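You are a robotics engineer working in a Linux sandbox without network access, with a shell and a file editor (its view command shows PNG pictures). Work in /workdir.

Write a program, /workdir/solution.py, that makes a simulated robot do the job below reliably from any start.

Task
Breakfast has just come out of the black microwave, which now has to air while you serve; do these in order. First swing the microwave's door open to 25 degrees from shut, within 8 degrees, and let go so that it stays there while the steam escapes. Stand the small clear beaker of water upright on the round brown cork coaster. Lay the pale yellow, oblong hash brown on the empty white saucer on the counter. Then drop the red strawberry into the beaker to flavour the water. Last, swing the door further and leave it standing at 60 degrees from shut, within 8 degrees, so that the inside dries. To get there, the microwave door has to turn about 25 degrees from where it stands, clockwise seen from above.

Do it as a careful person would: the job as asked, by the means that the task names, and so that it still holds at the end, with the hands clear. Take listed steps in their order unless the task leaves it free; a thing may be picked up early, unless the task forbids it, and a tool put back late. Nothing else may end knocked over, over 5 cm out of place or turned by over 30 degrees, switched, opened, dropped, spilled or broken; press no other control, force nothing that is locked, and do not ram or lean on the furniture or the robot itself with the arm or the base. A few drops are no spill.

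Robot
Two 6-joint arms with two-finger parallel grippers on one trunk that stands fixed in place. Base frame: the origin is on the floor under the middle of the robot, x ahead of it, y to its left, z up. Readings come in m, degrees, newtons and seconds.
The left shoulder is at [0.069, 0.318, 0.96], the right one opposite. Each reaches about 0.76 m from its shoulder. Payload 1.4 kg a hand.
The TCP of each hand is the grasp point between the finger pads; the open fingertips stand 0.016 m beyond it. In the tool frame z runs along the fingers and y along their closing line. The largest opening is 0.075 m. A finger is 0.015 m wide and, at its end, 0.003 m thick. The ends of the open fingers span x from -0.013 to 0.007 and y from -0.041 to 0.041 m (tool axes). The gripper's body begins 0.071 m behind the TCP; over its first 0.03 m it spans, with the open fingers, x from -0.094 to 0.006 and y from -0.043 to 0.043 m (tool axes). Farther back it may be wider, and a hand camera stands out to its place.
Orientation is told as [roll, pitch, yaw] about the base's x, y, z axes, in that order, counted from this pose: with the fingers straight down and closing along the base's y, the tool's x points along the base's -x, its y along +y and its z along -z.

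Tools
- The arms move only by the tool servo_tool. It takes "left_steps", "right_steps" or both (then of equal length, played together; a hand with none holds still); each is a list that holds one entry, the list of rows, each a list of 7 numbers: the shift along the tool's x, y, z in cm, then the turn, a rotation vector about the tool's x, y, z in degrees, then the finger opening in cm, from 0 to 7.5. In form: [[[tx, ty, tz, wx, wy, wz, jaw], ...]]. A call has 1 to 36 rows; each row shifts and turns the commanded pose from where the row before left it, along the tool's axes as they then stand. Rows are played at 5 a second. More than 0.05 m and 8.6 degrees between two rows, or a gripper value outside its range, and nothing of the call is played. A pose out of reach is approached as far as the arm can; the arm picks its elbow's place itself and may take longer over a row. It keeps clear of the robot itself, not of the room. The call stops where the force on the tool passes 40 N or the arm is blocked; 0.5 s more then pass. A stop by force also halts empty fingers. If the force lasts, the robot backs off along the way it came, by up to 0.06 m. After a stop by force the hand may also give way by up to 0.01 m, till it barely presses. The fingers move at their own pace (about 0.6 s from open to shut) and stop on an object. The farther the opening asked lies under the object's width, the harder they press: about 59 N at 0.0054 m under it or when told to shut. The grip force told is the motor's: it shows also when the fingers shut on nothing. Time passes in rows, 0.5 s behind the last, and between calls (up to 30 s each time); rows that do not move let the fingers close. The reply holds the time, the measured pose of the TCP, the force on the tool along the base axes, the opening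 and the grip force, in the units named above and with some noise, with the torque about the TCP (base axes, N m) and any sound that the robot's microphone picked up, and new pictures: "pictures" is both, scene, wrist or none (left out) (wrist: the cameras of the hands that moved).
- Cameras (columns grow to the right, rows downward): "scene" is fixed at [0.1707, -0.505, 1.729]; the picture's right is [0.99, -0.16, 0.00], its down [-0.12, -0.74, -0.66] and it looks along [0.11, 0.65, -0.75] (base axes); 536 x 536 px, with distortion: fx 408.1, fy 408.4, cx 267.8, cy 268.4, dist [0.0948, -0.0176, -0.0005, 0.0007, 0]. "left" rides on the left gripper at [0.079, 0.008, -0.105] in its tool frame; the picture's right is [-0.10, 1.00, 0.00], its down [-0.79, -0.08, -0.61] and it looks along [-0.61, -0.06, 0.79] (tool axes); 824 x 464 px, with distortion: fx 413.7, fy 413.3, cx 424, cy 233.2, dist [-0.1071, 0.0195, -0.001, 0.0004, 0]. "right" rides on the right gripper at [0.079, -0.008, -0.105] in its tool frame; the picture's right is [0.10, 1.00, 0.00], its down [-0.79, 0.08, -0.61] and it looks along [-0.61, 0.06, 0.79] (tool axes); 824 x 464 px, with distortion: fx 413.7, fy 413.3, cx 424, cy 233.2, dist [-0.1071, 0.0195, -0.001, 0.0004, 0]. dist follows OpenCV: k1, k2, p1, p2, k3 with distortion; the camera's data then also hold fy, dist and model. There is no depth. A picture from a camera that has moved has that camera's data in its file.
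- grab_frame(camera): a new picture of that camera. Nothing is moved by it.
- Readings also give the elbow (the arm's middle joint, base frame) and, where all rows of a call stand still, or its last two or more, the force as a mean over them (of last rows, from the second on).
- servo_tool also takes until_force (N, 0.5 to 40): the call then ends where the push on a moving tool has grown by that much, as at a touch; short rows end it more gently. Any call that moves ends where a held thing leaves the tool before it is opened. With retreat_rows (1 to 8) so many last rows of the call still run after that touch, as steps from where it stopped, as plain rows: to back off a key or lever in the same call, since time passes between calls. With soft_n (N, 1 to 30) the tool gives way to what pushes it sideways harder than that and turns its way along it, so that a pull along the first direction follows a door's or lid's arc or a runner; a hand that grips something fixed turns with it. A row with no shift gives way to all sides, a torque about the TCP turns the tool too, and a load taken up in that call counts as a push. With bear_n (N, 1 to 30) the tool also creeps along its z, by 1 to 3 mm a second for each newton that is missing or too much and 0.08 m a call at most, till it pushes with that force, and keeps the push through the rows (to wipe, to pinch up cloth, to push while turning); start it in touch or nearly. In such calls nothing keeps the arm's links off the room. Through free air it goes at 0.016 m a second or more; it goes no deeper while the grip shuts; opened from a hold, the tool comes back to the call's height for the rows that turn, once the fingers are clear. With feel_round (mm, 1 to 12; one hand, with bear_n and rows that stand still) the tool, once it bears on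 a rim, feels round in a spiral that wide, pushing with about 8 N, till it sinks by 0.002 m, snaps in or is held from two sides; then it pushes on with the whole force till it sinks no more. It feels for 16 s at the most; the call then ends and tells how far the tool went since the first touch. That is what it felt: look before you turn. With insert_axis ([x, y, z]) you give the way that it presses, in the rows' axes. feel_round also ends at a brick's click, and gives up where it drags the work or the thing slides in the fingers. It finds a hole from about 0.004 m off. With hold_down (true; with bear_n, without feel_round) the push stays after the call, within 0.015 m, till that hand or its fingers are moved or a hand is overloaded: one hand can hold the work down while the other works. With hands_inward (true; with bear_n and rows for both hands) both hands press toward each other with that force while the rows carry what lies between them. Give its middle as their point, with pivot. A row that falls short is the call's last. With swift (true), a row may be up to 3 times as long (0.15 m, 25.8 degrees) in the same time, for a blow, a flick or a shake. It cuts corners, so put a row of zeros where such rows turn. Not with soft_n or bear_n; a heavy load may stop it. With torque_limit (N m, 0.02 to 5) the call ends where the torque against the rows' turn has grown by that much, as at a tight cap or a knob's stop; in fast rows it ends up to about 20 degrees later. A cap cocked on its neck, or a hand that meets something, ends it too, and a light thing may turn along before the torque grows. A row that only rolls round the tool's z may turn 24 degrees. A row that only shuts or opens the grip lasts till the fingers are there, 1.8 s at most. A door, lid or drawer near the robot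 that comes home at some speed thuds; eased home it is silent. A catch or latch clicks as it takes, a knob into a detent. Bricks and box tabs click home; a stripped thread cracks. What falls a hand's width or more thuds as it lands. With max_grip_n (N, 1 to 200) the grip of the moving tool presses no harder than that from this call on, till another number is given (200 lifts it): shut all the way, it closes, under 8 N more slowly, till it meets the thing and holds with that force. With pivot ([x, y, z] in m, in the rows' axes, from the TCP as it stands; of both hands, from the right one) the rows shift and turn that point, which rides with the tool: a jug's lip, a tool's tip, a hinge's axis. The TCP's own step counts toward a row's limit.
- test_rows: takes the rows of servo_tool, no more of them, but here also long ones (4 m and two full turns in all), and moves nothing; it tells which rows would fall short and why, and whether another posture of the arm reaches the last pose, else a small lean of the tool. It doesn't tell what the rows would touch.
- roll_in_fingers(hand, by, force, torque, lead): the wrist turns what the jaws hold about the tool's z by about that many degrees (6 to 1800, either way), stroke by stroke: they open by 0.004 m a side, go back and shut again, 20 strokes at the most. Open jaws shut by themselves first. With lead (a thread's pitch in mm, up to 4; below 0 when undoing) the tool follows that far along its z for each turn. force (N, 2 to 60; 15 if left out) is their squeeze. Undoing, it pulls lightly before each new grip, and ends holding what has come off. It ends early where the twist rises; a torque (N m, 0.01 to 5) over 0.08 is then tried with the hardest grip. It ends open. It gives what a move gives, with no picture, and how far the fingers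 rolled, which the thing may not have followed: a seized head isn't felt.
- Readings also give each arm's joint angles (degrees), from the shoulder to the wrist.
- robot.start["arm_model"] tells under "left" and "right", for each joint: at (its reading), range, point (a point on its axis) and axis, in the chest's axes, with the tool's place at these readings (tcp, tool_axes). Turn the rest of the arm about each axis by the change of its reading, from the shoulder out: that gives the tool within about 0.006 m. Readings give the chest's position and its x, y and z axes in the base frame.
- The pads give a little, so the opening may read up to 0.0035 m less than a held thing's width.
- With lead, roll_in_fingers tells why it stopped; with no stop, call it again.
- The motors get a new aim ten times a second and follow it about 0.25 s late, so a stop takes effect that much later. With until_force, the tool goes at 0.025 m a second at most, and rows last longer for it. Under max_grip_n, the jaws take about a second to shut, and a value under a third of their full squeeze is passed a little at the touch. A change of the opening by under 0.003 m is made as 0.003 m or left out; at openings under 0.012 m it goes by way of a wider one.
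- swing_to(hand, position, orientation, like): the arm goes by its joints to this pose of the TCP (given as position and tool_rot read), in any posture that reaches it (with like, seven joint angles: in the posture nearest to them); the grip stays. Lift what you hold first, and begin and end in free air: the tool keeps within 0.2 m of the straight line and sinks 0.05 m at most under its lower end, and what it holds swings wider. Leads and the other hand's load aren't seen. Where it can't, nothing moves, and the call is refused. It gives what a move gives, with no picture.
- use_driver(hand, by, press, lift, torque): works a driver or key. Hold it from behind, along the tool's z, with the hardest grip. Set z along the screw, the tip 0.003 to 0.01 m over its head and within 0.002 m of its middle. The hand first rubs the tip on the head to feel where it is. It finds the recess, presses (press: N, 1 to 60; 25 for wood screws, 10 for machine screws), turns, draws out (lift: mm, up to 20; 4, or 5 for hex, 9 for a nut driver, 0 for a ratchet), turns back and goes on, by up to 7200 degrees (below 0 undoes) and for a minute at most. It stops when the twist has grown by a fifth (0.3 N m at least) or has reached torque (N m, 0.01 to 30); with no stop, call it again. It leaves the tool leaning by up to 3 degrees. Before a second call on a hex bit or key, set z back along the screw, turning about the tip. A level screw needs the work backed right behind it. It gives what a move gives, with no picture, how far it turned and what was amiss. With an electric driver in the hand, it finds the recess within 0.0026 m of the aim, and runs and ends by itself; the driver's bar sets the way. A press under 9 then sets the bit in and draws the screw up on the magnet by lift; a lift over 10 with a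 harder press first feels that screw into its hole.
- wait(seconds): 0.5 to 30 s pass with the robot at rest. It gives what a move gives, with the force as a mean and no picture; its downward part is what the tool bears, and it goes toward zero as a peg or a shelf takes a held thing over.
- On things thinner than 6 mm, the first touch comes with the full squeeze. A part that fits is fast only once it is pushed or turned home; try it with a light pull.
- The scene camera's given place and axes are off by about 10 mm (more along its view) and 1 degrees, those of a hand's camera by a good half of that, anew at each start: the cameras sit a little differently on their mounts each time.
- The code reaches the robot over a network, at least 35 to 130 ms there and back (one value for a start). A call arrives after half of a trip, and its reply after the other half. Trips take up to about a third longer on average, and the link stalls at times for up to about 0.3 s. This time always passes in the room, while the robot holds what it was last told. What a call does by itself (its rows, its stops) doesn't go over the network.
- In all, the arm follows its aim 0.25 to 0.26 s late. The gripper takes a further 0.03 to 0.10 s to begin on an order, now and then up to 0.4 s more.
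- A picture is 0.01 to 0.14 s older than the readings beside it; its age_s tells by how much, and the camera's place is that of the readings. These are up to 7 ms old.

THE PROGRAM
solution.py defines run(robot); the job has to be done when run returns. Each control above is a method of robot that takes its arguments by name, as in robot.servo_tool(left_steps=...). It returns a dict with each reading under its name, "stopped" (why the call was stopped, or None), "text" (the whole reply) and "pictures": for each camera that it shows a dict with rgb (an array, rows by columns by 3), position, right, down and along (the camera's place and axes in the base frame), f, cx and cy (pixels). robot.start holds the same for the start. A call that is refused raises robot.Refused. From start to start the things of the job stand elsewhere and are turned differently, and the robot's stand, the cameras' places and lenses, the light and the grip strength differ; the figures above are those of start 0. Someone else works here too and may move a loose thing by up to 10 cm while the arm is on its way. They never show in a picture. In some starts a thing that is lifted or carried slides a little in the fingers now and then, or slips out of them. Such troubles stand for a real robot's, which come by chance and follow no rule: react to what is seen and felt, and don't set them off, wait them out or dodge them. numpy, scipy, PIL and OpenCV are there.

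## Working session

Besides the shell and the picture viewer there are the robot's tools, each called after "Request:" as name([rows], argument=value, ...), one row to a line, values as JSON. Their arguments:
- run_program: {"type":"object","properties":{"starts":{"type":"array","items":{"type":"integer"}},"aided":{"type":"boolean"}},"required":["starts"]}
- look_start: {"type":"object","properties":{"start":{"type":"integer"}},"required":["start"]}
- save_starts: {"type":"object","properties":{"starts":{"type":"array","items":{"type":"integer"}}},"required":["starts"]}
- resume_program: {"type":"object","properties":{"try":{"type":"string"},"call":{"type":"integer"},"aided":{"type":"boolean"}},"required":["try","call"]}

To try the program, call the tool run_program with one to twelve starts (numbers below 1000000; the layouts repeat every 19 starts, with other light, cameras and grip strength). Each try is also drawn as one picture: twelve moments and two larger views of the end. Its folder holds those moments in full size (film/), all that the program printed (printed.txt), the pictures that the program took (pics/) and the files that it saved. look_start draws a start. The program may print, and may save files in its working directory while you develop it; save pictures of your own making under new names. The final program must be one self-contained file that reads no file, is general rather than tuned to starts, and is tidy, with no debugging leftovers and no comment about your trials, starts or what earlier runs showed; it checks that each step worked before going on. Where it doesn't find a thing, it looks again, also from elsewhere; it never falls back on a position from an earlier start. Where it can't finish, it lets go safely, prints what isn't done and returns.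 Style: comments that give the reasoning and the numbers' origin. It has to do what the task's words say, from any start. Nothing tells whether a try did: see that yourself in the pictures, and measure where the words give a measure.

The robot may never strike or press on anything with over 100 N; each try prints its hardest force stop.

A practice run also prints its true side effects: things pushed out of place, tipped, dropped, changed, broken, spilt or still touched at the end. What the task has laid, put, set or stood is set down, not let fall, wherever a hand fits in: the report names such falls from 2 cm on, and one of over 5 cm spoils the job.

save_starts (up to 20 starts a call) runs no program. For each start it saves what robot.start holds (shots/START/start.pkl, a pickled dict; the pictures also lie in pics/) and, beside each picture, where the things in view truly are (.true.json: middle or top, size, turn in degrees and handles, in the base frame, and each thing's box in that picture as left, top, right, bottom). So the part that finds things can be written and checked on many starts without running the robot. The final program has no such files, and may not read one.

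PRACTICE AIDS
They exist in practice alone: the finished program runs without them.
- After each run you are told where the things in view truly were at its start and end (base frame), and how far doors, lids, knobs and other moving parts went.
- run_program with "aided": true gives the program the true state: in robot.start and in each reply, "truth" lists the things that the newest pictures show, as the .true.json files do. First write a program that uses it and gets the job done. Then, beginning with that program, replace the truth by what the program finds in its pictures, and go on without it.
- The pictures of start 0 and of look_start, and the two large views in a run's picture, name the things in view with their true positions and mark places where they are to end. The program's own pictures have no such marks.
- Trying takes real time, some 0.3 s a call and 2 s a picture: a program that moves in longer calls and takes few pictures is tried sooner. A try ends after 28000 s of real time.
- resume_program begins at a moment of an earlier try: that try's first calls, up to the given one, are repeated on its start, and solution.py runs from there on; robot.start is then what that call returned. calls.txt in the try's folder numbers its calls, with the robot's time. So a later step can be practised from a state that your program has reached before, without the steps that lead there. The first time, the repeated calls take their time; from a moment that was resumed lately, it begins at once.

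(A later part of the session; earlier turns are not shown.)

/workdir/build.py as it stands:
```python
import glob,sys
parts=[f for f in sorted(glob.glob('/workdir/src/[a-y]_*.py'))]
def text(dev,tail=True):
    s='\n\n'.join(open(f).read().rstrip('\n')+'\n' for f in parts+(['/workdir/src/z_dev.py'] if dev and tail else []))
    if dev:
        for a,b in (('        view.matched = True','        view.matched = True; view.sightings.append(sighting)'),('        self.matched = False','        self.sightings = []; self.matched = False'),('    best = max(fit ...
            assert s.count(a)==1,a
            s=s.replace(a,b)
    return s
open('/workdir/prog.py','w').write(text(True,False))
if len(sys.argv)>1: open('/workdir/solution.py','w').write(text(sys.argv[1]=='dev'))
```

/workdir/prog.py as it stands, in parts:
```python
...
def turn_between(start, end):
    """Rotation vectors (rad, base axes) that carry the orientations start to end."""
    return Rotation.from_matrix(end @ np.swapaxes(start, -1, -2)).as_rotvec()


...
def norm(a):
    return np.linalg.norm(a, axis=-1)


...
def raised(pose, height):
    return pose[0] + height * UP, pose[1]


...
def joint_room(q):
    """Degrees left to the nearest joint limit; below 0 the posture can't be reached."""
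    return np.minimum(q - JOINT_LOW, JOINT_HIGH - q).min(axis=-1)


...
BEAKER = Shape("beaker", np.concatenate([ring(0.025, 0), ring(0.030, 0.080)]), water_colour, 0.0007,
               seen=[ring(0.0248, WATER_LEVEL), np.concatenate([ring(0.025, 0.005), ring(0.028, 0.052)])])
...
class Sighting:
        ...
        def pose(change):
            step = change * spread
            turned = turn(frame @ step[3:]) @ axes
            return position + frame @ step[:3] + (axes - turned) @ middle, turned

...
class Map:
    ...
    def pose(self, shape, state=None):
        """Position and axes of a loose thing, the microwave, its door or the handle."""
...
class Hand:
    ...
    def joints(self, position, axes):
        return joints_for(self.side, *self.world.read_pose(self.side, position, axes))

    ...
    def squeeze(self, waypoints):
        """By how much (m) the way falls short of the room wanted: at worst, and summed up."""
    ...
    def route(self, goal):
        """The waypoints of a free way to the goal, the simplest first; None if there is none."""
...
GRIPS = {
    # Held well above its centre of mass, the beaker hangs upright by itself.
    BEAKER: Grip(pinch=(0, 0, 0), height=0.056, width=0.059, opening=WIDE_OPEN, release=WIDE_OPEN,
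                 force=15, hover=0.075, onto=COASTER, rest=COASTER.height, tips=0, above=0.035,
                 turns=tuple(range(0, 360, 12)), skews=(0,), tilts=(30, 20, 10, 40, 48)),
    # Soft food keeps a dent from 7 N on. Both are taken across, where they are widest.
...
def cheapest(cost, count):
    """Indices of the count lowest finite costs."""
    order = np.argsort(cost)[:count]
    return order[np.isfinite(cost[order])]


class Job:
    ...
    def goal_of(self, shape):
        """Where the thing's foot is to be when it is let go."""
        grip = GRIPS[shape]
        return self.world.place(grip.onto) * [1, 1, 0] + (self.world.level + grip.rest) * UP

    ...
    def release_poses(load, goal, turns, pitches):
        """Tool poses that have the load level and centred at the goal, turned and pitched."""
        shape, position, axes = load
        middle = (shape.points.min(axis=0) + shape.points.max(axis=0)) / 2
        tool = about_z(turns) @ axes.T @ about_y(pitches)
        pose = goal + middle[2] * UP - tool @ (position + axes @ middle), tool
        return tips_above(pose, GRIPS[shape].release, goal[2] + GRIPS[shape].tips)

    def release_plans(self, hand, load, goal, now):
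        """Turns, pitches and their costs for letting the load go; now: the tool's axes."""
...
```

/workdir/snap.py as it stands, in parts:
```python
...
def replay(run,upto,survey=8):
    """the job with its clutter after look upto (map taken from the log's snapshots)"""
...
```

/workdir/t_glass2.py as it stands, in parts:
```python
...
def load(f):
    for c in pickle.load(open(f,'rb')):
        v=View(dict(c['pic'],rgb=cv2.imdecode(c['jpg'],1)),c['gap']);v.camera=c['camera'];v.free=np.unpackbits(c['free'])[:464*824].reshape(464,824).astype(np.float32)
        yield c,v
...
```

```bash
cd /workdir && for r in 038_start11410 038_start11411; do echo == $r; grep -n -m1 "LOOK 14" runs/$r/log.txt; awk '/LOOK 14/{p=1} /LOOK 18/{p=0} p' runs/$r/log.txt | cut -c1-230 | head -40; done
```

```text
== 038_start11410
76:LOOK 14 r lev 0.8480 door 23.9 coas v1.0 s1.00 f0.9 x2| stra v0.7 s0.96 f1.0 x1|  HELD beaker [27.3 -0.  49. ] rot [-0. -0. -0.] v1.0 s0.71 true []
LOOK 14 r lev 0.8480 door 23.9 coas v1.0 s1.00 f0.9 x2| stra v0.7 s0.96 f1.0 x1|  HELD beaker [27.3 -0.  49. ] rot [-0. -0. -0.] v1.0 s0.71 true []
>> set_down 
 #52 t100.6 r n33 jaw0.0 [0.3568 0.1734 0.9469] err [-2.2 -1.3  0.6] 0.2 F [-5.1, -8.5, -4.1] gap 0.0545 13.6   
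SETTLE 2.6 2.6 load
 #53 t101.4 r n1 jaw0.0 [0.3568 0.1734 0.947 ] err [-2.2 -1.3  0.7] 0.2 F [-3.3, -8.2, -3.4] gap 0.0545 13.3   
LOOK 15 r lev 0.8482 door 23.8 coas v0.4 s1.00 f1.0 x3| hash v0.5 s1.00 f1.0 x2|  HELD beaker [23.8 -0.7 50.8] rot [ 3. -2. -0.] v1.0 s0.64 true []
!! set_down there is no free way for the right arm
>> recover 
JAW 0 right true [0.36   0.1685 0.9421] h60 t30 lean-0 z-level 0.0940
 #54 t103.0 r n2 jaw0.0 [0.3567 0.1735 0.947 ] err [-2.3 -1.2  0.7] 0.2 F [-4.2, -7.0, -4.1] gap 0.0545 13.6   
>> put_aside 
 #55 t111.2 r n31 jaw0.0 [ 0.3961 -0.0963  0.9434] err [-1.3  0.1  1.2] 0.4 F [-0.3, 0.3, -0.7] gap 0.0545 13.3   
SETTLE 1.8 1.8 load
 #56 t112.0 r n1 jaw0.0 [ 0.396  -0.0962  0.9433] err [-1.4  0.2  1.1] 0.4 F [0.5, 1.4, 0.9] gap 0.0545 13.1   
LOOK 16 r lev 0.8479 door 24.3 coas v1.0 s1.00 f1.0 x2| stra v1.0 s0.89 f0.9 x0| door v0.4 s1.00 f0.8 x2|  HELD beaker [24.1  0.3 50.2] rot [  1.  -1. -20.] v1.0 s0.66 true []
>> let_go 
 #57 t114.5 r n6 jaw0.0 [ 0.3973 -0.0957  0.9152] err [-2.2  0.6  1.2] 0.4 F [-0.6, 1.1, 0.9] gap 0.0545 13.2   
 #58 t115.5 r n1 jaw0.0 [ 0.3986 -0.0969  0.9132] err [-0.9 -0.6 -0.8] 0.5 F [1.2, 1.2, -2.0] gap 0.0545 13.5   
SETTLE 2.6 1.4 load
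 #59 t117.2 r n5 jaw0.0 [ 0.3998 -0.0973  0.9067] err [ 0.2 -1.   3.7] 0.4 F [-0.7, 0.6, 3.1] gap 0.0545 13.3   
JAW 0.075 right true [ 0.4007 -0.1009  0.9045] h40 t25 lean-0 z-level 0.0566
 #60 t118.8 r n2 jaw7.5 [ 0.3995 -0.0968  0.907 ] err [-0.1 -0.5  4. ] 0.5 F [0.2, -0.3, 0.8] gap 0.0749 0.1   
 #61 t121.8 r n12 jaw7.5 [ 0.3739 -0.119   0.9707] err [-1.1 -1.8 -3. ] 0.6 F [-1.4, 1.1, -2.5] gap 0.0749 0.0   
 #62 t122.8 r n2 jaw7.5 [ 0.374  -0.119   0.9707] err [-1.  -1.8 -3. ] 0.6 F [-0.3, 0.5, -2.7] gap 0.0749 0.1   
>> confirm 
 #63 t123.6 r n1 jaw7.5 [ 0.374  -0.119   0.9708] err [-1.  -1.8 -2.9] 0.5 F [0.2, 0.8, -1.6] gap 0.0749 0.0   
LOOK 17 r lev 0.8483 door 24.3 coas v1.0 s1.00 f0.9 x1| sauc v0.8 s0.96 f0.5 x5| hash v0.8 s0.92 f0.9 x1| stra v1.0 s0.91 f0.9 x0| beak v1.0 s0.95 f0.7 x1| door v0.5 s0.90 f0.8 x2|  
>> pick_up beaker
 #64 t126.8 r n10 jaw7.5 [ 0.2374 -0.2596  1.0406] err [-1.7 -1.1 -1. ] 0.5 F [0.7, 1.3, -1.3] gap 0.0749 0.1   
PLAN beaker 0.5 right [36  0 30  0  0]
 #65 t130.5 r n10 jaw7.5 [ 0.3685 -0.1186  0.9704] err [-1.9 -0.1 -1.5] 0.1 F [-4.8, -2.5, -2.8] gap 0.0749 0.0   
 #66 t131.5 r n2 jaw7.5 [ 0.3685 -0.1185  0.9705] err [-1.9  0.  -1.4] 0.1 F [-2.5, -1.8, -1.4] gap 0.0749 0.0 {'max_grip_n': 200}  
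 #67 t132.3 r n1 jaw7.5 [ 0.3685 -0.1184  0.9706] err [-1.9  0.1 -1.3] 0.2 F [-2.7, -2.4, -1.5] gap 0.0749 0.0   
== 038_start11411
74:LOOK 14 r lev 0.8505 door 22.9 coas v1.0 s1.00 f1.0 x4| door v0.2 s0.94 f0.7 x2|  HELD beaker [26.3  1.5 48.4] rot [ 0.  0. -0.] v1.0 s0.66 true []
LOOK 14 r lev 0.8505 door 22.9 coas v1.0 s1.00 f1.0 x4| door v0.2 s0.94 f0.7 x2|  HELD beaker [26.3  1.5 48.4] rot [ 0.  0. -0.] v1.0 s0.66 true []
>> set_down 
 #50 t106.7 r n20 jaw0.0 [0.3988 0.1051 0.9424] err [-1.4 -2.   0.9] 0.5 F [-6.9, -9.6, -4.4] gap 0.0567 16.0   
SETTLE 2.6 2.6 load
 #51 t107.5 r n1 jaw0.0 [0.3988 0.1051 0.9426] err [-1.4 -2.   1.1] 0.4 F [-2.5, -3.0, -1.4] gap 0.0567 16.0   
LOOK 15 r lev 0.8506 door 22.9 coas v0.4 s0.96 f1.0 x1| sauc v0.8 s0.98 f0.2 x1| hash v0.2 s1.00 f0.8 x1| stra v1.0 s0.98 f0.9 x2|  HELD beaker [22.3 -1.  75.2] rot [  9. -13.  -1.] v1.0 s0.70 true []
!! set_down there is no free way for the right arm
>> recover 
JAW 0 right true [0.3975 0.1102 0.9459] h35 t30 lean-0 z-level 0.0954
 #52 t109.2 r n2 jaw0.0 [0.3987 0.1051 0.9426] err [-1.5 -2.   1.1] 0.4 F [-2.2, -3.3, -1.7] gap 0.0567 16.3   
>> put_aside 
 #53 t115.3 r n19 jaw0.0 [ 0.3825 -0.0729  0.9604] err [ 0.2 -0.1 -1.7] 0.2 F [7.0, 6.9, 1.1] gap 0.0567 16.4   
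SETTLE 1.7 1.7 load
 #54 t116.2 r n1 jaw0.0 [ 0.382  -0.0731  0.9601] err [-0.3 -0.3 -2. ] 0.3 F [3.4, 3.8, -0.9] gap 0.0567 16.2   
LOOK 16 r lev 0.8506 door 22.9 coas v1.0 s1.00 f1.0 x1| hash v0.8 s1.00 f0.8 x0|  HELD beaker [22.1  0.2 75.4] rot [ -0.   0. -11.] v1.0 s0.82 true []
>> let_go 
 #55 t118.5 r n6 jaw0.0 [ 0.3843 -0.0739  0.9366] err [1.5 0.3 1.3] 0.2 F [2.8, 1.5, 0.4] gap 0.0567 16.8   
 #56 t119.3 r n1 jaw0.0 [ 0.3834 -0.0743  0.9336] err [ 0.6 -0.1 -1.7] 0.2 F [2.7, 2.6, -1.3] gap 0.0567 16.2   
 #57 t120.2 r n1 jaw0.0 [ 0.3825 -0.0736  0.9336] err [-0.3  0.6 -1.7] 0.2 F [3.1, 2.1, -2.0] gap 0.0567 16.2   
 #58 t121.0 r n1 jaw0.0 [ 0.3821 -0.075   0.9348] err [-0.7 -0.8 -0.5] 0.3 F [1.7, 1.2, -1.6] gap 0.0567 15.7   
SETTLE 2.0 1.2 load
 #59 t122.6 r n5 jaw0.0 [ 0.3836 -0.0744  0.9285] err [ 0.8 -0.2  4.2] 0.6 F [0.5, 0.7, 1.4] gap 0.0567 15.5   
JAW 0.075 right true [ 0.3839 -0.0703  0.9304] h25 t15 lean0 z-level 0.0799
 #60 t123.8 r n2 jaw7.5 [ 0.3837 -0.0744  0.9275] err [ 0.9 -0.2  3.2] 0.7 F [2.2, 2.0, 1.2] gap 0.0745 0.0   
 #61 t126.9 r n12 jaw7.5 [ 0.3657 -0.0823  0.9975] err [-0.7  0.  -2.5] 0.8 F [-2.8, -3.5, -3.9] gap 0.0745 0.1   
 #62 t127.9 r n2 jaw7.5 [ 0.3658 -0.0824  0.9977] err [-0.6 -0.1 -2.3] 0.8 F [1.1, -1.0, -1.8] gap 0.0745 0.0   
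>> confirm 
 #63 t128.7 r n1 jaw7.5 [ 0.3658 -0.0823  0.9978] err [-0.6  0.  -2.2] 0.8 F [0.5, 0.0, -2.7] gap 0.0745 0.0   
LOOK 17 r lev 0.8507 door 22.9 coas v1.0 s0.98 f1.0 x6| sauc v0.3 s1.00 f0.9 x0| hash v0.6 s0.98 f0.8 x1| stra v1.0 s1.00 f0.9 x1| beak v1.0 s0.70 f0.6 x0|  
>> pick_up beaker
 #64 t134.7 r n21 jaw7.5 [ 0.2397 -0.2612  1.0375] err [-0.  -0.9  0.5] 0.1 F [-1.9, 2.5, -4.1] gap 0.0745 0.0   
PLAN beaker 0.4 right [72  0 30  0  0]
 #65 t141.8 r n25 jaw7.5 [ 0.3691 -0.1091  0.968 ] err [-0.8  0.1 -0.5] 0.4 F [-4.6, -0.3, -0.2] gap 0.0745 0.2   
 #66 t142.8 r n2 jaw7.5 [ 0.3691 -0.1091  0.968 ] err [-0.8  0.1 -0.5] 0.4 F [-3.5, -0.9, -0.9] gap 0.0745 0.0 {'max_grip_n': 200}  
 #67 t143.7 r n1 jaw7.5 [ 0.3692 -0.1091  0.9681] err [-0.7  0.1 -0.4] 0.4 F [-3.7, 0.0, -1.9] gap 0.0745 0.1   
```

```bash
cd /workdir && cat > tmp_a.py <<'E'
from snap import *
import sys
for run in ['038_start11410','038_start11411']:
  for n in (14,15):
    job,h,v,T=replay(run,n)
    goal=job.goal_of(BEAKER)
    print(run,n,h.name,'pose',h.pose[0].round(4),'goal',goal.round(4),'load',h.load[1].round(4))
    turns,pitches,cost=job.release_plans(h,h.load,goal,h.pose[1])
    P,A=job.release_poses(h.load,goal,turns,pitches)
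    i=np.argmin(norm(turn_between(A,h.pose[1])))
    print(' nearest',i,'way',((P[i]-h.pose[0])*1000).round(1),'turn',np.degrees(norm(turn_between(A[i],h.pose[1]))).round(1),'cost',cost[i],'min',cost.min())
    print(' costs',cost.round(1))
    print(' joint room',joint_room(h.joints(P,A)).round(0))
    R=raised((P,A),GRIPS[BEAKER].above)
    print(' joint room above',joint_room(h.joints(*R)).round(0))
    if n==15:
      for k in cheapest(cost,6):
        g=(R[0][k],R[1][k])
        print('  plan',k,round(cost[k],1),'squeeze',np.round(h.squeeze([h.pose,g]),4), 'route', h.route(g) is not None)
E
python tmp_a.py
```

```text
038_start11410 14 right pose [ 0.4087 -0.1098  0.9382] goal [0.3628 0.1702 0.8535] load [ 0.0273 -0.      0.049 ]
 nearest 14 way [-46.3 279.5 -28.5] turn 0.1 cost 0.4641820923468807 min 0.4641820923468807
 costs [inf inf inf inf inf inf inf inf inf inf inf inf 0.9 0.5 0.5 0.5 1.  inf inf inf inf inf inf inf inf inf inf inf inf]
 joint room [-30. -27. -23. -19. -15. -12. -12. -12. -12. -12.   8.  16.  20.  23.  23.  21.  18.  11.  -4. -12. -12. -12. -12. -12. -17. -22. -25. -28. -31.]
 joint room above [-33. -30. -26. -22. -18. -13. -12. -12. -12. -12. -12.  -3.   7.  10.  11.   8.   2. -12. -12. -12. -12. -12. -12. -16. -20. -25. -28. -31. -34.]
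038_start11410 15 right pose [0.36   0.1685 0.9421] goal [0.3629 0.1694 0.8537] load [ 0.0238 -0.0007  0.0508]
 nearest 14 way [  2.    0.6 -32.4] turn 3.8 cost inf min inf
 costs [inf inf inf inf inf inf inf inf inf inf inf inf inf inf inf inf inf inf inf inf inf inf inf inf inf inf inf inf inf]
 joint room [-28. -24. -21. -17. -13. -12. -12. -12. -12. -12. -12. -12.   1.   5.   6.   4.  -4. -12. -12. -12. -12. -12. -12. -12. -16. -20. -23. -26. -29.]
 joint room above [-30. -27. -24. -21. -17. -12. -12. -12. -12. -12. -12. -12. -12. -12. -12. -12. -12. -12. -12. -12. -12. -12. -12. -15. -19. -23. -26. -29. -31.]
038_start11411 14 right pose [ 0.3804 -0.0701  0.9397] goal [0.3993 0.1155 0.856 ] load [0.0263 0.0015 0.0484]
 nearest 14 way [ 18.7 183.6 -28.6] turn 0.4 cost 0.4287500000000062 min 0.4287500000000062
 costs [inf inf inf inf inf inf inf inf inf inf inf 0.9 0.5 0.4 0.4 0.4 0.5 0.6 0.7 0.8 inf inf inf inf inf inf inf inf inf]
 joint room [-45. -36. -33. -30. -26. -22. -17. -12. -12. -12.   7.  19.  26.  30.  33.  34.  34.  32.  29.  23.  15.  -1. -12. -12. -13. -18. -23. -27. -31.]
 joint room above [-45. -38. -36. -33. -29. -25. -20. -15. -12. -12. -12.   3.  15.  21.  24.  25.  25.  23.  19.  11.  -6. -12. -12. -12. -16. -21. -26. -30. -34.]
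038_start11411 15 right pose [0.3975 0.1102 0.9459] goal [0.3995 0.115  0.8561] load [ 0.0223 -0.001   0.0752]
 nearest 14 way [  3.9   7.4 -11.4] turn 15.4 cost inf min inf
 costs [inf inf inf inf inf inf inf inf inf inf inf inf inf inf inf inf inf inf inf inf inf inf inf inf inf inf inf inf inf]
 joint room [-41. -31. -25. -23. -21. -19. -16. -14. -12. -12. -12. -12. -12. -12. -12. -12. -12. -12. -12. -12. -12. -12. -12. -12. -14. -16. -19. -21. -23.]
 joint room above [-41. -31. -28. -26. -24. -22. -20. -17. -15. -12. -12. -12. -12. -12. -12. -12. -12. -12. -12. -12. -12. -12. -12. -15. -17. -19. -22. -24. -26.]
```

```bash
cd /workdir && python build.py final && wc solution.py && awk 'length>110' solution.py | head; grep -n -i -E "start [0-9]|trial|earlier run|runs|debug|truth|pickle|open\(|imwrite|TODO|layout" solution.py; python -m pyflakes solution.py 2>&1 | head; sed -n 1,400p solution.py
```

```text
  2328  14727 121254 solution.py
457:            if norm(np.subtract(tips[-1], (u, v))) > 6:  # the dark patch runs on into a shadow
python3.13: No module named pyflakes
"""Air the microwave, serve the beaker, the hash brown and the strawberry, open the door wider.

The arms' readings are off by several degrees, so nothing is done on them alone. Each
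picture of a hand camera is matched with the outlines of the things, and one Kalman filter
estimates from these outlines both where the things are and how the readings err. Grasps
and paths are searched for with a sphere model of the arm against that map. Every step is
checked in a new picture and done again if it did not work.

Lengths are in m and angles in degrees unless a name says otherwise.
"""
from dataclasses import dataclass

import cv2
import numpy as np
from scipy import ndimage
from scipy.optimize import least_squares
from scipy.spatial.transform import Rotation

UP = np.array([0.0, 0.0, 1.0])


class Trouble(Exception):
    """A step did not work this time; the caller may look again and repeat it."""


class Blocked(Trouble):
    """The hand has met something that the map doesn't show."""


# ----------------------------------------------------------------------------- geometry

def turn(rotvec):
    """Rotation matrices of rotation vectors (rad)."""
    return Rotation.from_rotvec(rotvec).as_matrix()


def turn_between(start, end):
    """Rotation vectors (rad, base axes) that carry the orientations start to end."""
    return Rotation.from_matrix(end @ np.swapaxes(start, -1, -2)).as_rotvec()


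def about_z(angle):
    return turn(np.multiply.outer(np.radians(angle), UP))


def about_y(angle):
    return turn(np.multiply.outer(np.radians(angle), [0.0, 1.0, 0.0]))


FINGERS_DOWN = np.diag([-1.0, 1.0, -1.0])  # the tool's axes at roll, pitch, yaw = 0


def hand_axes(heading, tilt, lean=0):
    """Tool axes with the fingers raised by tilt toward the heading; lean tips the closing line."""
    leaning = turn(np.multiply.outer(np.radians(lean), [1.0, 0.0, 0.0]))
    return about_z(heading) @ leaning @ about_y(-np.asarray(tilt, float)) @ FINGERS_DOWN


def dot(a, b):
    return np.sum(a * b, axis=-1)


def norm(a):
    return np.linalg.norm(a, axis=-1)


def grid(*axes):
    """All combinations of the given values, one flat array for each."""
    return [a.ravel() for a in np.meshgrid(*axes, indexing="ij")]


def straight(start, end, shares):
    """The poses at these shares of the straight way between two poses."""
    shares = np.asarray(shares)[:, None]
    return (start[0] + shares * (end[0] - start[0]),
            turn(shares * turn_between(start[1], end[1])) @ start[1])


def joined(poses):
    """One array of positions and one of axes from a list of such pairs."""
    return np.concatenate([pose[0] for pose in poses]), np.concatenate([pose[1] for pose in poses])


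def backed_off(pose, distance):
    """The tool pose drawn back along its fingers."""
    return pose[0] - distance * pose[1][..., 2], pose[1]


def raised(pose, height):
    return pose[0] + height * UP, pose[1]


def heading_of(axes):
    return np.degrees(np.arctan2(axes[..., 1, 0], axes[..., 0, 0]))


# --------------------------------------------------------------------------- kinematics
# Link lengths and ranges are those of robot.start["arm_model"], turned back to zero angles.
# The third of its seven joints is fixed and left out. side is +1 (left) or -1 (right).

SHOULDER = np.array([0.06, 0.30, 0.96])  # on the first joint's axis
SHOULDER_AHEAD, UPPER_ARM, FOREARM, FOREARM_ASIDE, WRIST_LINK = 0.02, 0.264, 0.245, 0.06, 0.074
WRIST_TO_TCP = np.array([0.044, 0.0, 0.1663])  # tool axes
JOINT_STOPS = np.array([[-148.0, -88.0, 2.0, -88.0, 2.0, -118.0], [173.0, 118.0, 175.0, 88.0, 178.0, 118.0]])
# Plans keep off the stops, and off the stretched elbow and wrist, where the arm gets unsteady.
JOINT_LOW = np.array([-145.0, -85.0, 26.0, -86.0, 14.0, -116.0])
JOINT_HIGH = np.array([170.0, 115.0, 170.0, 86.5, 166.0, 116.0])


class Chain:
    """The places and axes of an arm's joints at the joint angles q (one row per posture)."""

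    def __init__(self, side, q):
        q = np.radians(np.atleast_2d(q))
        sin, cos = (lambda a: np.sin(a)[:, None]), (lambda a: np.cos(a)[:, None])
        out = np.stack([np.cos(q[:, 0]), -side * np.sin(q[:, 0]), 0 * q[:, 0]], axis=-1)
        across = np.cross(UP, out)
        fore, pitch = q[:, 1] + q[:, 2], q[:, 1] + q[:, 2] + q[:, 3]
        link = sin(pitch) * out + cos(pitch) * UP
        self.flap = cos(pitch) * out - sin(pitch) * UP  # along the fifth joint's axis
        self.base = SHOULDER * [1, side, 1] + 0 * out
        self.shoulder = self.base + SHOULDER_AHEAD * out
        self.elbow = self.shoulder + UPPER_ARM * (sin(q[:, 1]) * out + cos(q[:, 1]) * UP)
        self.bend = self.elbow - FOREARM_ASIDE * (cos(fore) * out - sin(fore) * UP)
        self.knuckle = self.bend + FOREARM * (sin(fore) * out + cos(fore) * UP)
        self.wrist = self.knuckle + WRIST_LINK * link
        z = sin(q[:, 4]) * link - side * cos(q[:, 4]) * across
        x = cos(q[:, 5]) * self.flap - side * sin(q[:, 5]) * np.cross(z, self.flap)
        self.axes = np.stack([x, np.cross(z, x), z], axis=-1)
        self.tcp = self.wrist + self.axes @ WRIST_TO_TCP
        self.joint_axes = np.stack([0 * out - side * UP, across, across, across,
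                                    -side * self.flap, -side * z], axis=1)
        self.joint_points = np.stack([self.base, self.shoulder, self.elbow, self.knuckle,
                                      self.wrist, self.wrist], axis=1)

    def jacobian(self):
        """Turn and shift of the TCP (6 rows) for a radian of each joint (6 columns)."""
        shift = np.cross(self.joint_axes, self.tcp[:, None] - self.joint_points)
        return np.swapaxes(np.concatenate([self.joint_axes, shift], axis=-1), 1, 2)


def joints_for(side, tcp, axes):
    """Joint angles for tool poses, elbow up. Out of reach, the elbow comes out stretched."""
    wrist = tcp - axes @ WRIST_TO_TCP - SHOULDER * [1, side, 1]
    azimuth = np.arctan2(wrist[:, 1], wrist[:, 0])
    out = np.stack([np.cos(azimuth), np.sin(azimuth), 0 * azimuth], axis=-1)
    x, z = axes[..., 0], axes[..., 2]
    pitch = np.arctan2(dot(z, out), z[..., 2]) % (2 * np.pi)
    flap = np.cos(pitch)[:, None] * out - np.sin(pitch)[:, None] * UP
    q5 = np.arccos(np.clip(-side * dot(z, np.cross(UP, out)), -1, 1))
    q6 = np.arctan2(-side * dot(np.cross(flap, x), z), dot(flap, x))
    ahead = dot(wrist, out) - SHOULDER_AHEAD - WRIST_LINK * np.sin(pitch)
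    above = wrist[:, 2] - WRIST_LINK * np.cos(pitch)
    fore = np.hypot(FOREARM, FOREARM_ASIDE)
    bend = np.arccos(np.clip((ahead ** 2 + above ** 2 - UPPER_ARM ** 2 - fore ** 2)
                             / (2 * UPPER_ARM * fore), -1, 1))
    q2 = np.arctan2(ahead, above) - np.arctan2(fore * np.sin(bend), UPPER_ARM + fore * np.cos(bend))
    q3 = bend + np.arctan2(FOREARM_ASIDE, FOREARM)
    return np.degrees(np.stack([-side * azimuth, q2, q3, pitch - q2 - q3, q5, q6], axis=-1))


def joint_room(q):
    """Degrees left to the nearest joint limit; below 0 the posture can't be reached."""
    return np.minimum(q - JOINT_LOW, JOINT_HIGH - q).min(axis=-1)


def off_the_stops(side, q, margin):
    """The postures kept this far from the joints' stops; the arm makes up the TCP's place."""
    low, high = JOINT_STOPS + [[margin], [-margin]]
    tcp = Chain(side, q).tcp
    for _ in range(3):
        q = np.clip(q, low, high)
        chain = Chain(side, q)
        inverse = np.linalg.pinv(chain.jacobian()[:, 3:, :3], rcond=0.05)
        q[:, :3] += np.degrees(dot(inverse, (tcp - chain.tcp)[:, None]))
    return np.clip(q, low, high)


# How the readings err: a sum of terms, each with a weight of unit variance that the filter
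# estimates. The spreads come from comparing readings with poses fitted to pictures: the
# three wrist joints' zeros make most of the 2 to 6 degrees, and at the arm's rest posture
# they turn the tool without shifting it.
JOINT_ZERO_SPREAD = np.radians([0.3, 0.5, 0.3, 2.3, 1.4, 2.0])
REST_POSTURE = [0.0, 8.0, 118.0, 54.0, 90.0, 0.0]
ERROR_TERMS = 17
# What these terms leave over (turn in rad, shift) changes smoothly over about 0.12 m.
LOCAL_SPREAD = np.array([0.005, 0.005, 0.005, 0.0012, 0.0012, 0.0012])
LOCAL_RANGE = 0.12


def error_terms(side, chain):
    """Turn and shift of the true tool from the read one (6 rows) for each term (columns)."""
    count = len(chain.tcp)
    jacobian = chain.jacobian()
    at_rest = Chain(side, REST_POSTURE).jacobian() * np.array([0, 0, 0, 1, 1, 1])[:, None]
    zeros = (jacobian - at_rest) * JOINT_ZERO_SPREAD
    # The hand's weight (about 10 N, 0.05 m out from the wrist) bends the wrist 1 degree per N m.
    lever = (chain.wrist + 0.05 * chain.axes[..., 2])[:, None] - chain.joint_points[:, 3:5]
    torque = dot(np.cross(lever, -10.0 * UP), chain.joint_axes[:, 3:5])
    sag = jacobian[:, :, 3:5] * np.radians(torque)[:, None]
    unit = np.broadcast_to(np.eye(3), (count, 3, 3))
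    swept = np.swapaxes(np.cross(unit, (chain.tcp - chain.base)[:, None]), 1, 2)
    stand_turn = np.concatenate([unit, swept], axis=1) * np.radians(0.4)
    stand_shift = np.concatenate([0 * unit, unit], axis=1) * 0.003
    mount_turn = np.concatenate([chain.axes, 0 * unit], axis=1) * np.radians(0.4)
    return np.concatenate([zeros, sag, stand_turn, stand_shift, mount_turn], axis=2)


# ------------------------------------------------------------------------------- things
# Each thing is a convex body, given as points about the middle of its foot, with a rule
# that tells its colour from the counter's. Sizes are measured on the things themselves.
# The rules get three pictures, all as logarithms relative to the counter in the same
# picture, which removes light and colour cast: brightness, red/green and blue/green.

def ring(radius, height, count=48):
    angle = np.linspace(0, 2 * np.pi, count, endpoint=False) + np.pi / count
    return np.stack([radius * np.cos(angle), radius * np.sin(angle), height + 0 * angle], axis=-1)


def rounded_oblong(length, width, corner, height):
    points = ring(corner, height, 32)
    return points + np.sign(points) * [length / 2 - corner, width / 2 - corner, 0]


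def berry_shape():
    """A cone on its side, tip toward -x, a little flattened; x = 0 is its widest part."""
    slices = [(-0.0235, 0.003, 0.0075), (-0.0215, 0.0055, 0.008), (-0.013, 0.0114, 0.0115),
              (-0.004, 0.0153, 0.015), (0.003, 0.0162, 0.0155), (0.009, 0.0145, 0.015),
              (0.0135, 0.0073, 0.014)]  # x, radius, height of the middle
    return np.concatenate([ring(radius, 0, 20)[:, [2, 0, 1]] * [1, 1, 0.94] + [x, 0, height]
                           for x, radius, height in slices])


def block(low, high):
    return np.stack(grid(*zip(low, high)), axis=-1)


def ramp(value, zero, one):
    return np.clip((value - zero) / (one - zero), 0, 1)


def cork_colour(light, red, blue):
    return ramp(red, 0.0, 0.36) * ramp(red, 0.9, 0.7)  # cork is at 0.36, the berry above 1


def potato_colour(light, red, blue):
    return ramp(blue, 0.0, -0.27) * ramp(red, 0.28, 0.18)  # yellow lacks blue, but isn't red


def berry_colour(light, red, blue):
    """Deep red or leaf green; the closing fills the neutral seam between the two."""
    leaf = ramp(red, -0.1, -0.35) * ramp(blue, 0.05, -0.15)  # in warm light black lacks red, but not blue
    score = np.maximum(ramp(red, 0.2, 1.0) * ramp(blue, -0.6, -0.35), leaf)
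    return cv2.morphologyEx(score, cv2.MORPH_CLOSE, cv2.getStructuringElement(cv2.MORPH_ELLIPSE, (7, 7)))


def china_colour(light, red, blue, typical=0.085):
    """China is bluer than the beige counter by the typical amount, and it isn't dark."""
    pale = blue - 0.7 * red - 0.25 * np.clip(light, -0.5, 0.15)  # shade is warmer, by this slope
    bright = ramp(cv2.erode(light, np.ones((3, 3))), -1.2, -0.8)
    return (np.clip(pale / typical, -0.6, 1.8) + 0.6) * bright - 0.6


def water_colour(light, red, blue):
    return china_colour(light, red, blue, typical=0.14)


def steel_colour(light, red, blue):
    return ramp(light, -1.5, -0.4)


def black_colour(light, red, blue):
    return ramp(light, -0.5, -1.7)


class Shape:
    """rough is how far (m) the outline in a picture may lie off the model's.

    seen lists the convex parts whose outlines show, where that isn't the whole body.
    """

    def __init__(self, name, points, colour, rough, headings=(0,), seen=None):
        self.name, self.points, self.colour, self.rough = name, points, colour, rough
        self.parts = seen or [points]
        self.seen = np.concatenate(self.parts)
        self.headings = headings  # to be tried in a search; just one for a round thing
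        self.height = points[:, 2].max()
        self.radius = norm(points[:, :2]).max()


# The clear wall hardly shows, but the water does, and its surface is a sharp disc.
WATER_LEVEL = 0.0542
BEAKER = Shape("beaker", np.concatenate([ring(0.025, 0), ring(0.030, 0.080)]), water_colour, 0.0007,
               seen=[ring(0.0248, WATER_LEVEL), np.concatenate([ring(0.025, 0.005), ring(0.028, 0.052)])])
COASTER = Shape("coaster", np.concatenate([ring(0.0455, 0), ring(0.0466, 0.0055)]),
                cork_colour, 0.0003)
# The saucer's underside merges with its shadow, so only the rim counts.
SAUCER = Shape("saucer", np.concatenate([ring(0.030, 0), ring(0.0625, 0.0242)]), china_colour, 0.0005,
               seen=[ring(0.0625, 0.0242)])
HASH_BROWN = Shape("hash brown",
                   np.concatenate([rounded_oblong(0.0805, 0.0555, 0.018, z) for z in (0.003, 0.013)]
                                  + [rounded_oblong(0.075, 0.050, 0.015, z) for z in (0, 0.016)]),
                   potato_colour, 0.0006, range(0, 180, 45))
STRAWBERRY = Shape("strawberry", berry_shape(), berry_colour, 0.0006, range(0, 360, 60))
IN_SAUCER = 0.013  # this high above the counter the hash brown rests in the saucer
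DISHES = (COASTER, SAUCER)
LOOSE_THINGS = (COASTER, SAUCER, HASH_BROWN, STRAWBERRY, BEAKER)

# The microwave in axes of its own: the origin on the counter under the hinge, x into the
# oven, y to the left. The door and its handle turn about z, negatively when it opens.
HANDLE_AT = np.array([-0.038, -0.357, 0.0])
HANDLE_RADIUS, HANDLE_FOOT, HANDLE_TOP = 0.007, 0.065, 0.247
DOOR_BOX = ([0.0, -0.385, 0.015], [0.028, 0.0, 0.297])
OVEN_BOX = ([0.0, -0.493, 0.015], [0.34, 0.0, 0.297])
# The bar's flanks mirror the black door, so it looks 0.001 to 0.002 thinner on each side.
HANDLE = Shape("handle", np.concatenate([ring(HANDLE_RADIUS - 0.0015, z, 16) + HANDLE_AT
                                         for z in (HANDLE_FOOT, HANDLE_TOP)]), steel_colour, 0.001)
DOOR = Shape("door", block(*DOOR_BOX), black_colour, 0.002)
# The shadow between its feet is as black as the box, and reaches nearly down to the counter.
OVEN = Shape("microwave", block(*OVEN_BOX), black_colour, 0.003,
             seen=[block([0.0, -0.493, 0.005], OVEN_BOX[1])])

COUNTER_HEIGHT = 0.85  # a first guess only: the filter measures it
# The part of the counter that the hands can work on (x from, x to, y from, y to).
WORKTOP = (0.24, 0.64, -0.33, 0.52)


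# ------------------------------------------------------------------------------- vision

# The outer corner of a fingertip, the top of the dark wedge in a picture: x and z are the
# given ends of the fingers, y is from the finger's inner face (half its end's thickness).
FINGERTIP = np.array([0.007, 0.0015, 0.016])
# The finger as its camera sees it, in two convex pieces (tool axes, y from the inner face),
# triangulated from pictures at different openings; and the rail behind the fingers.
FINGER_PIECES = (
    np.array([[0.007, 0, 0.016], [0.007, 0.003, 0.016], [-0.006, 0, 0.016], [-0.006, 0.003, 0.016],
              [0.007, 0.009, -0.013], [0.007, 0, -0.013], [-0.027, 0, -0.013]]),
    np.array([[0.007, 0.009, -0.013], [0.007, 0, -0.013], [-0.027, 0, -0.013], [-0.05, 0, -0.045],
              [0.007, 0.025, -0.05], [0.007, 0.025, -0.07], [0.007, 0, -0.07], [-0.06, 0, -0.07],
              [-0.03, 0.024, -0.05]]))
RAIL = block([-0.03, -0.045, -0.09], [0.007, 0.045, -0.061])


class View:
    """One picture of a hand camera.

    camera is its estimated true (position, axes); camera_at gives these for a filter state.
    """

    def __init__(self, picture, gap, side=0, camera_at=None):
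        self.picture, self.gap, self.side, self.camera_at = picture, gap, side, camera_at
        self.matched = False  # whether an outline in it has corrected the camera's place
        self.rgb = np.asarray(picture["rgb"])
        self.size = np.array(self.rgb.shape[1::-1])
        self.camera = None
        self.free = None  # 1 where the hand is not in the way
        self.channels = None
        self.scores = {}

    def project(self, points, camera=None):
        position, axes = camera or self.camera
        local = (points - position) @ axes
        x, y = np.moveaxis(local[..., :2] / np.maximum(local[..., 2:], 0.005), -1, 0)
        k1, k2, p1, p2, _ = self.picture["dist"]
        r2 = np.minimum(x * x + y * y, 2.0)  # the lens's polynomial holds inside the picture only
        radial = 1 + k1 * r2 + k2 * r2 * r2
        x, y = (x * radial + 2 * p1 * x * y + p2 * (r2 + 2 * np.minimum(x * x, 2.0)),
                y * radial + 2 * p2 * x * y + p1 * (r2 + 2 * np.minimum(y * y, 2.0)))
        pixels = np.stack([self.picture["f"] * x + self.picture["cx"],
                           self.picture["fy"] * y + self.picture["cy"]], axis=-1)
        return np.clip(pixels, -5000, 5000)

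    def depth(self, points):
        return (points - self.camera[0]) @ self.camera[1][:, 2]

    def steepness(self, point):
        """The angle at which the camera looks down on the point."""
        sight = self.camera[0] - point
        return np.degrees(np.arcsin(sight[..., 2] / norm(sight)))

    @staticmethod
    def sample(image, pixels):
        """The image's values at the pixels, 0 outside of it."""
        flat = pixels.reshape(-1, pixels.shape[-2], 2).astype(np.float32)
        return cv2.remap(image, flat, None, cv2.INTER_LINEAR).reshape(pixels.shape[:-1])

    def cover(self, points, camera=None):
        """Mask of the convex hull of the points."""
        mask = np.zeros(self.rgb.shape[:2], np.uint8)
        corners = cv2.convexHull(self.project(points, camera).astype(np.float32))
        return cv2.fillConvexPoly(mask, np.round(corners).astype(np.int32), 1)

    def mask_hand(self, mount):
        hand = self.cover(RAIL, mount)
        for piece in FINGER_PIECES:
            for side in (-1, 1):
                hand |= self.cover((piece + [0, self.gap / 2, 0]) * [1, side, 1], mount)
        self.free = 1 - cv2.dilate(hand, np.ones((7, 7))).astype(np.float32)

    def take_colours(self, counter_points, usual):
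```

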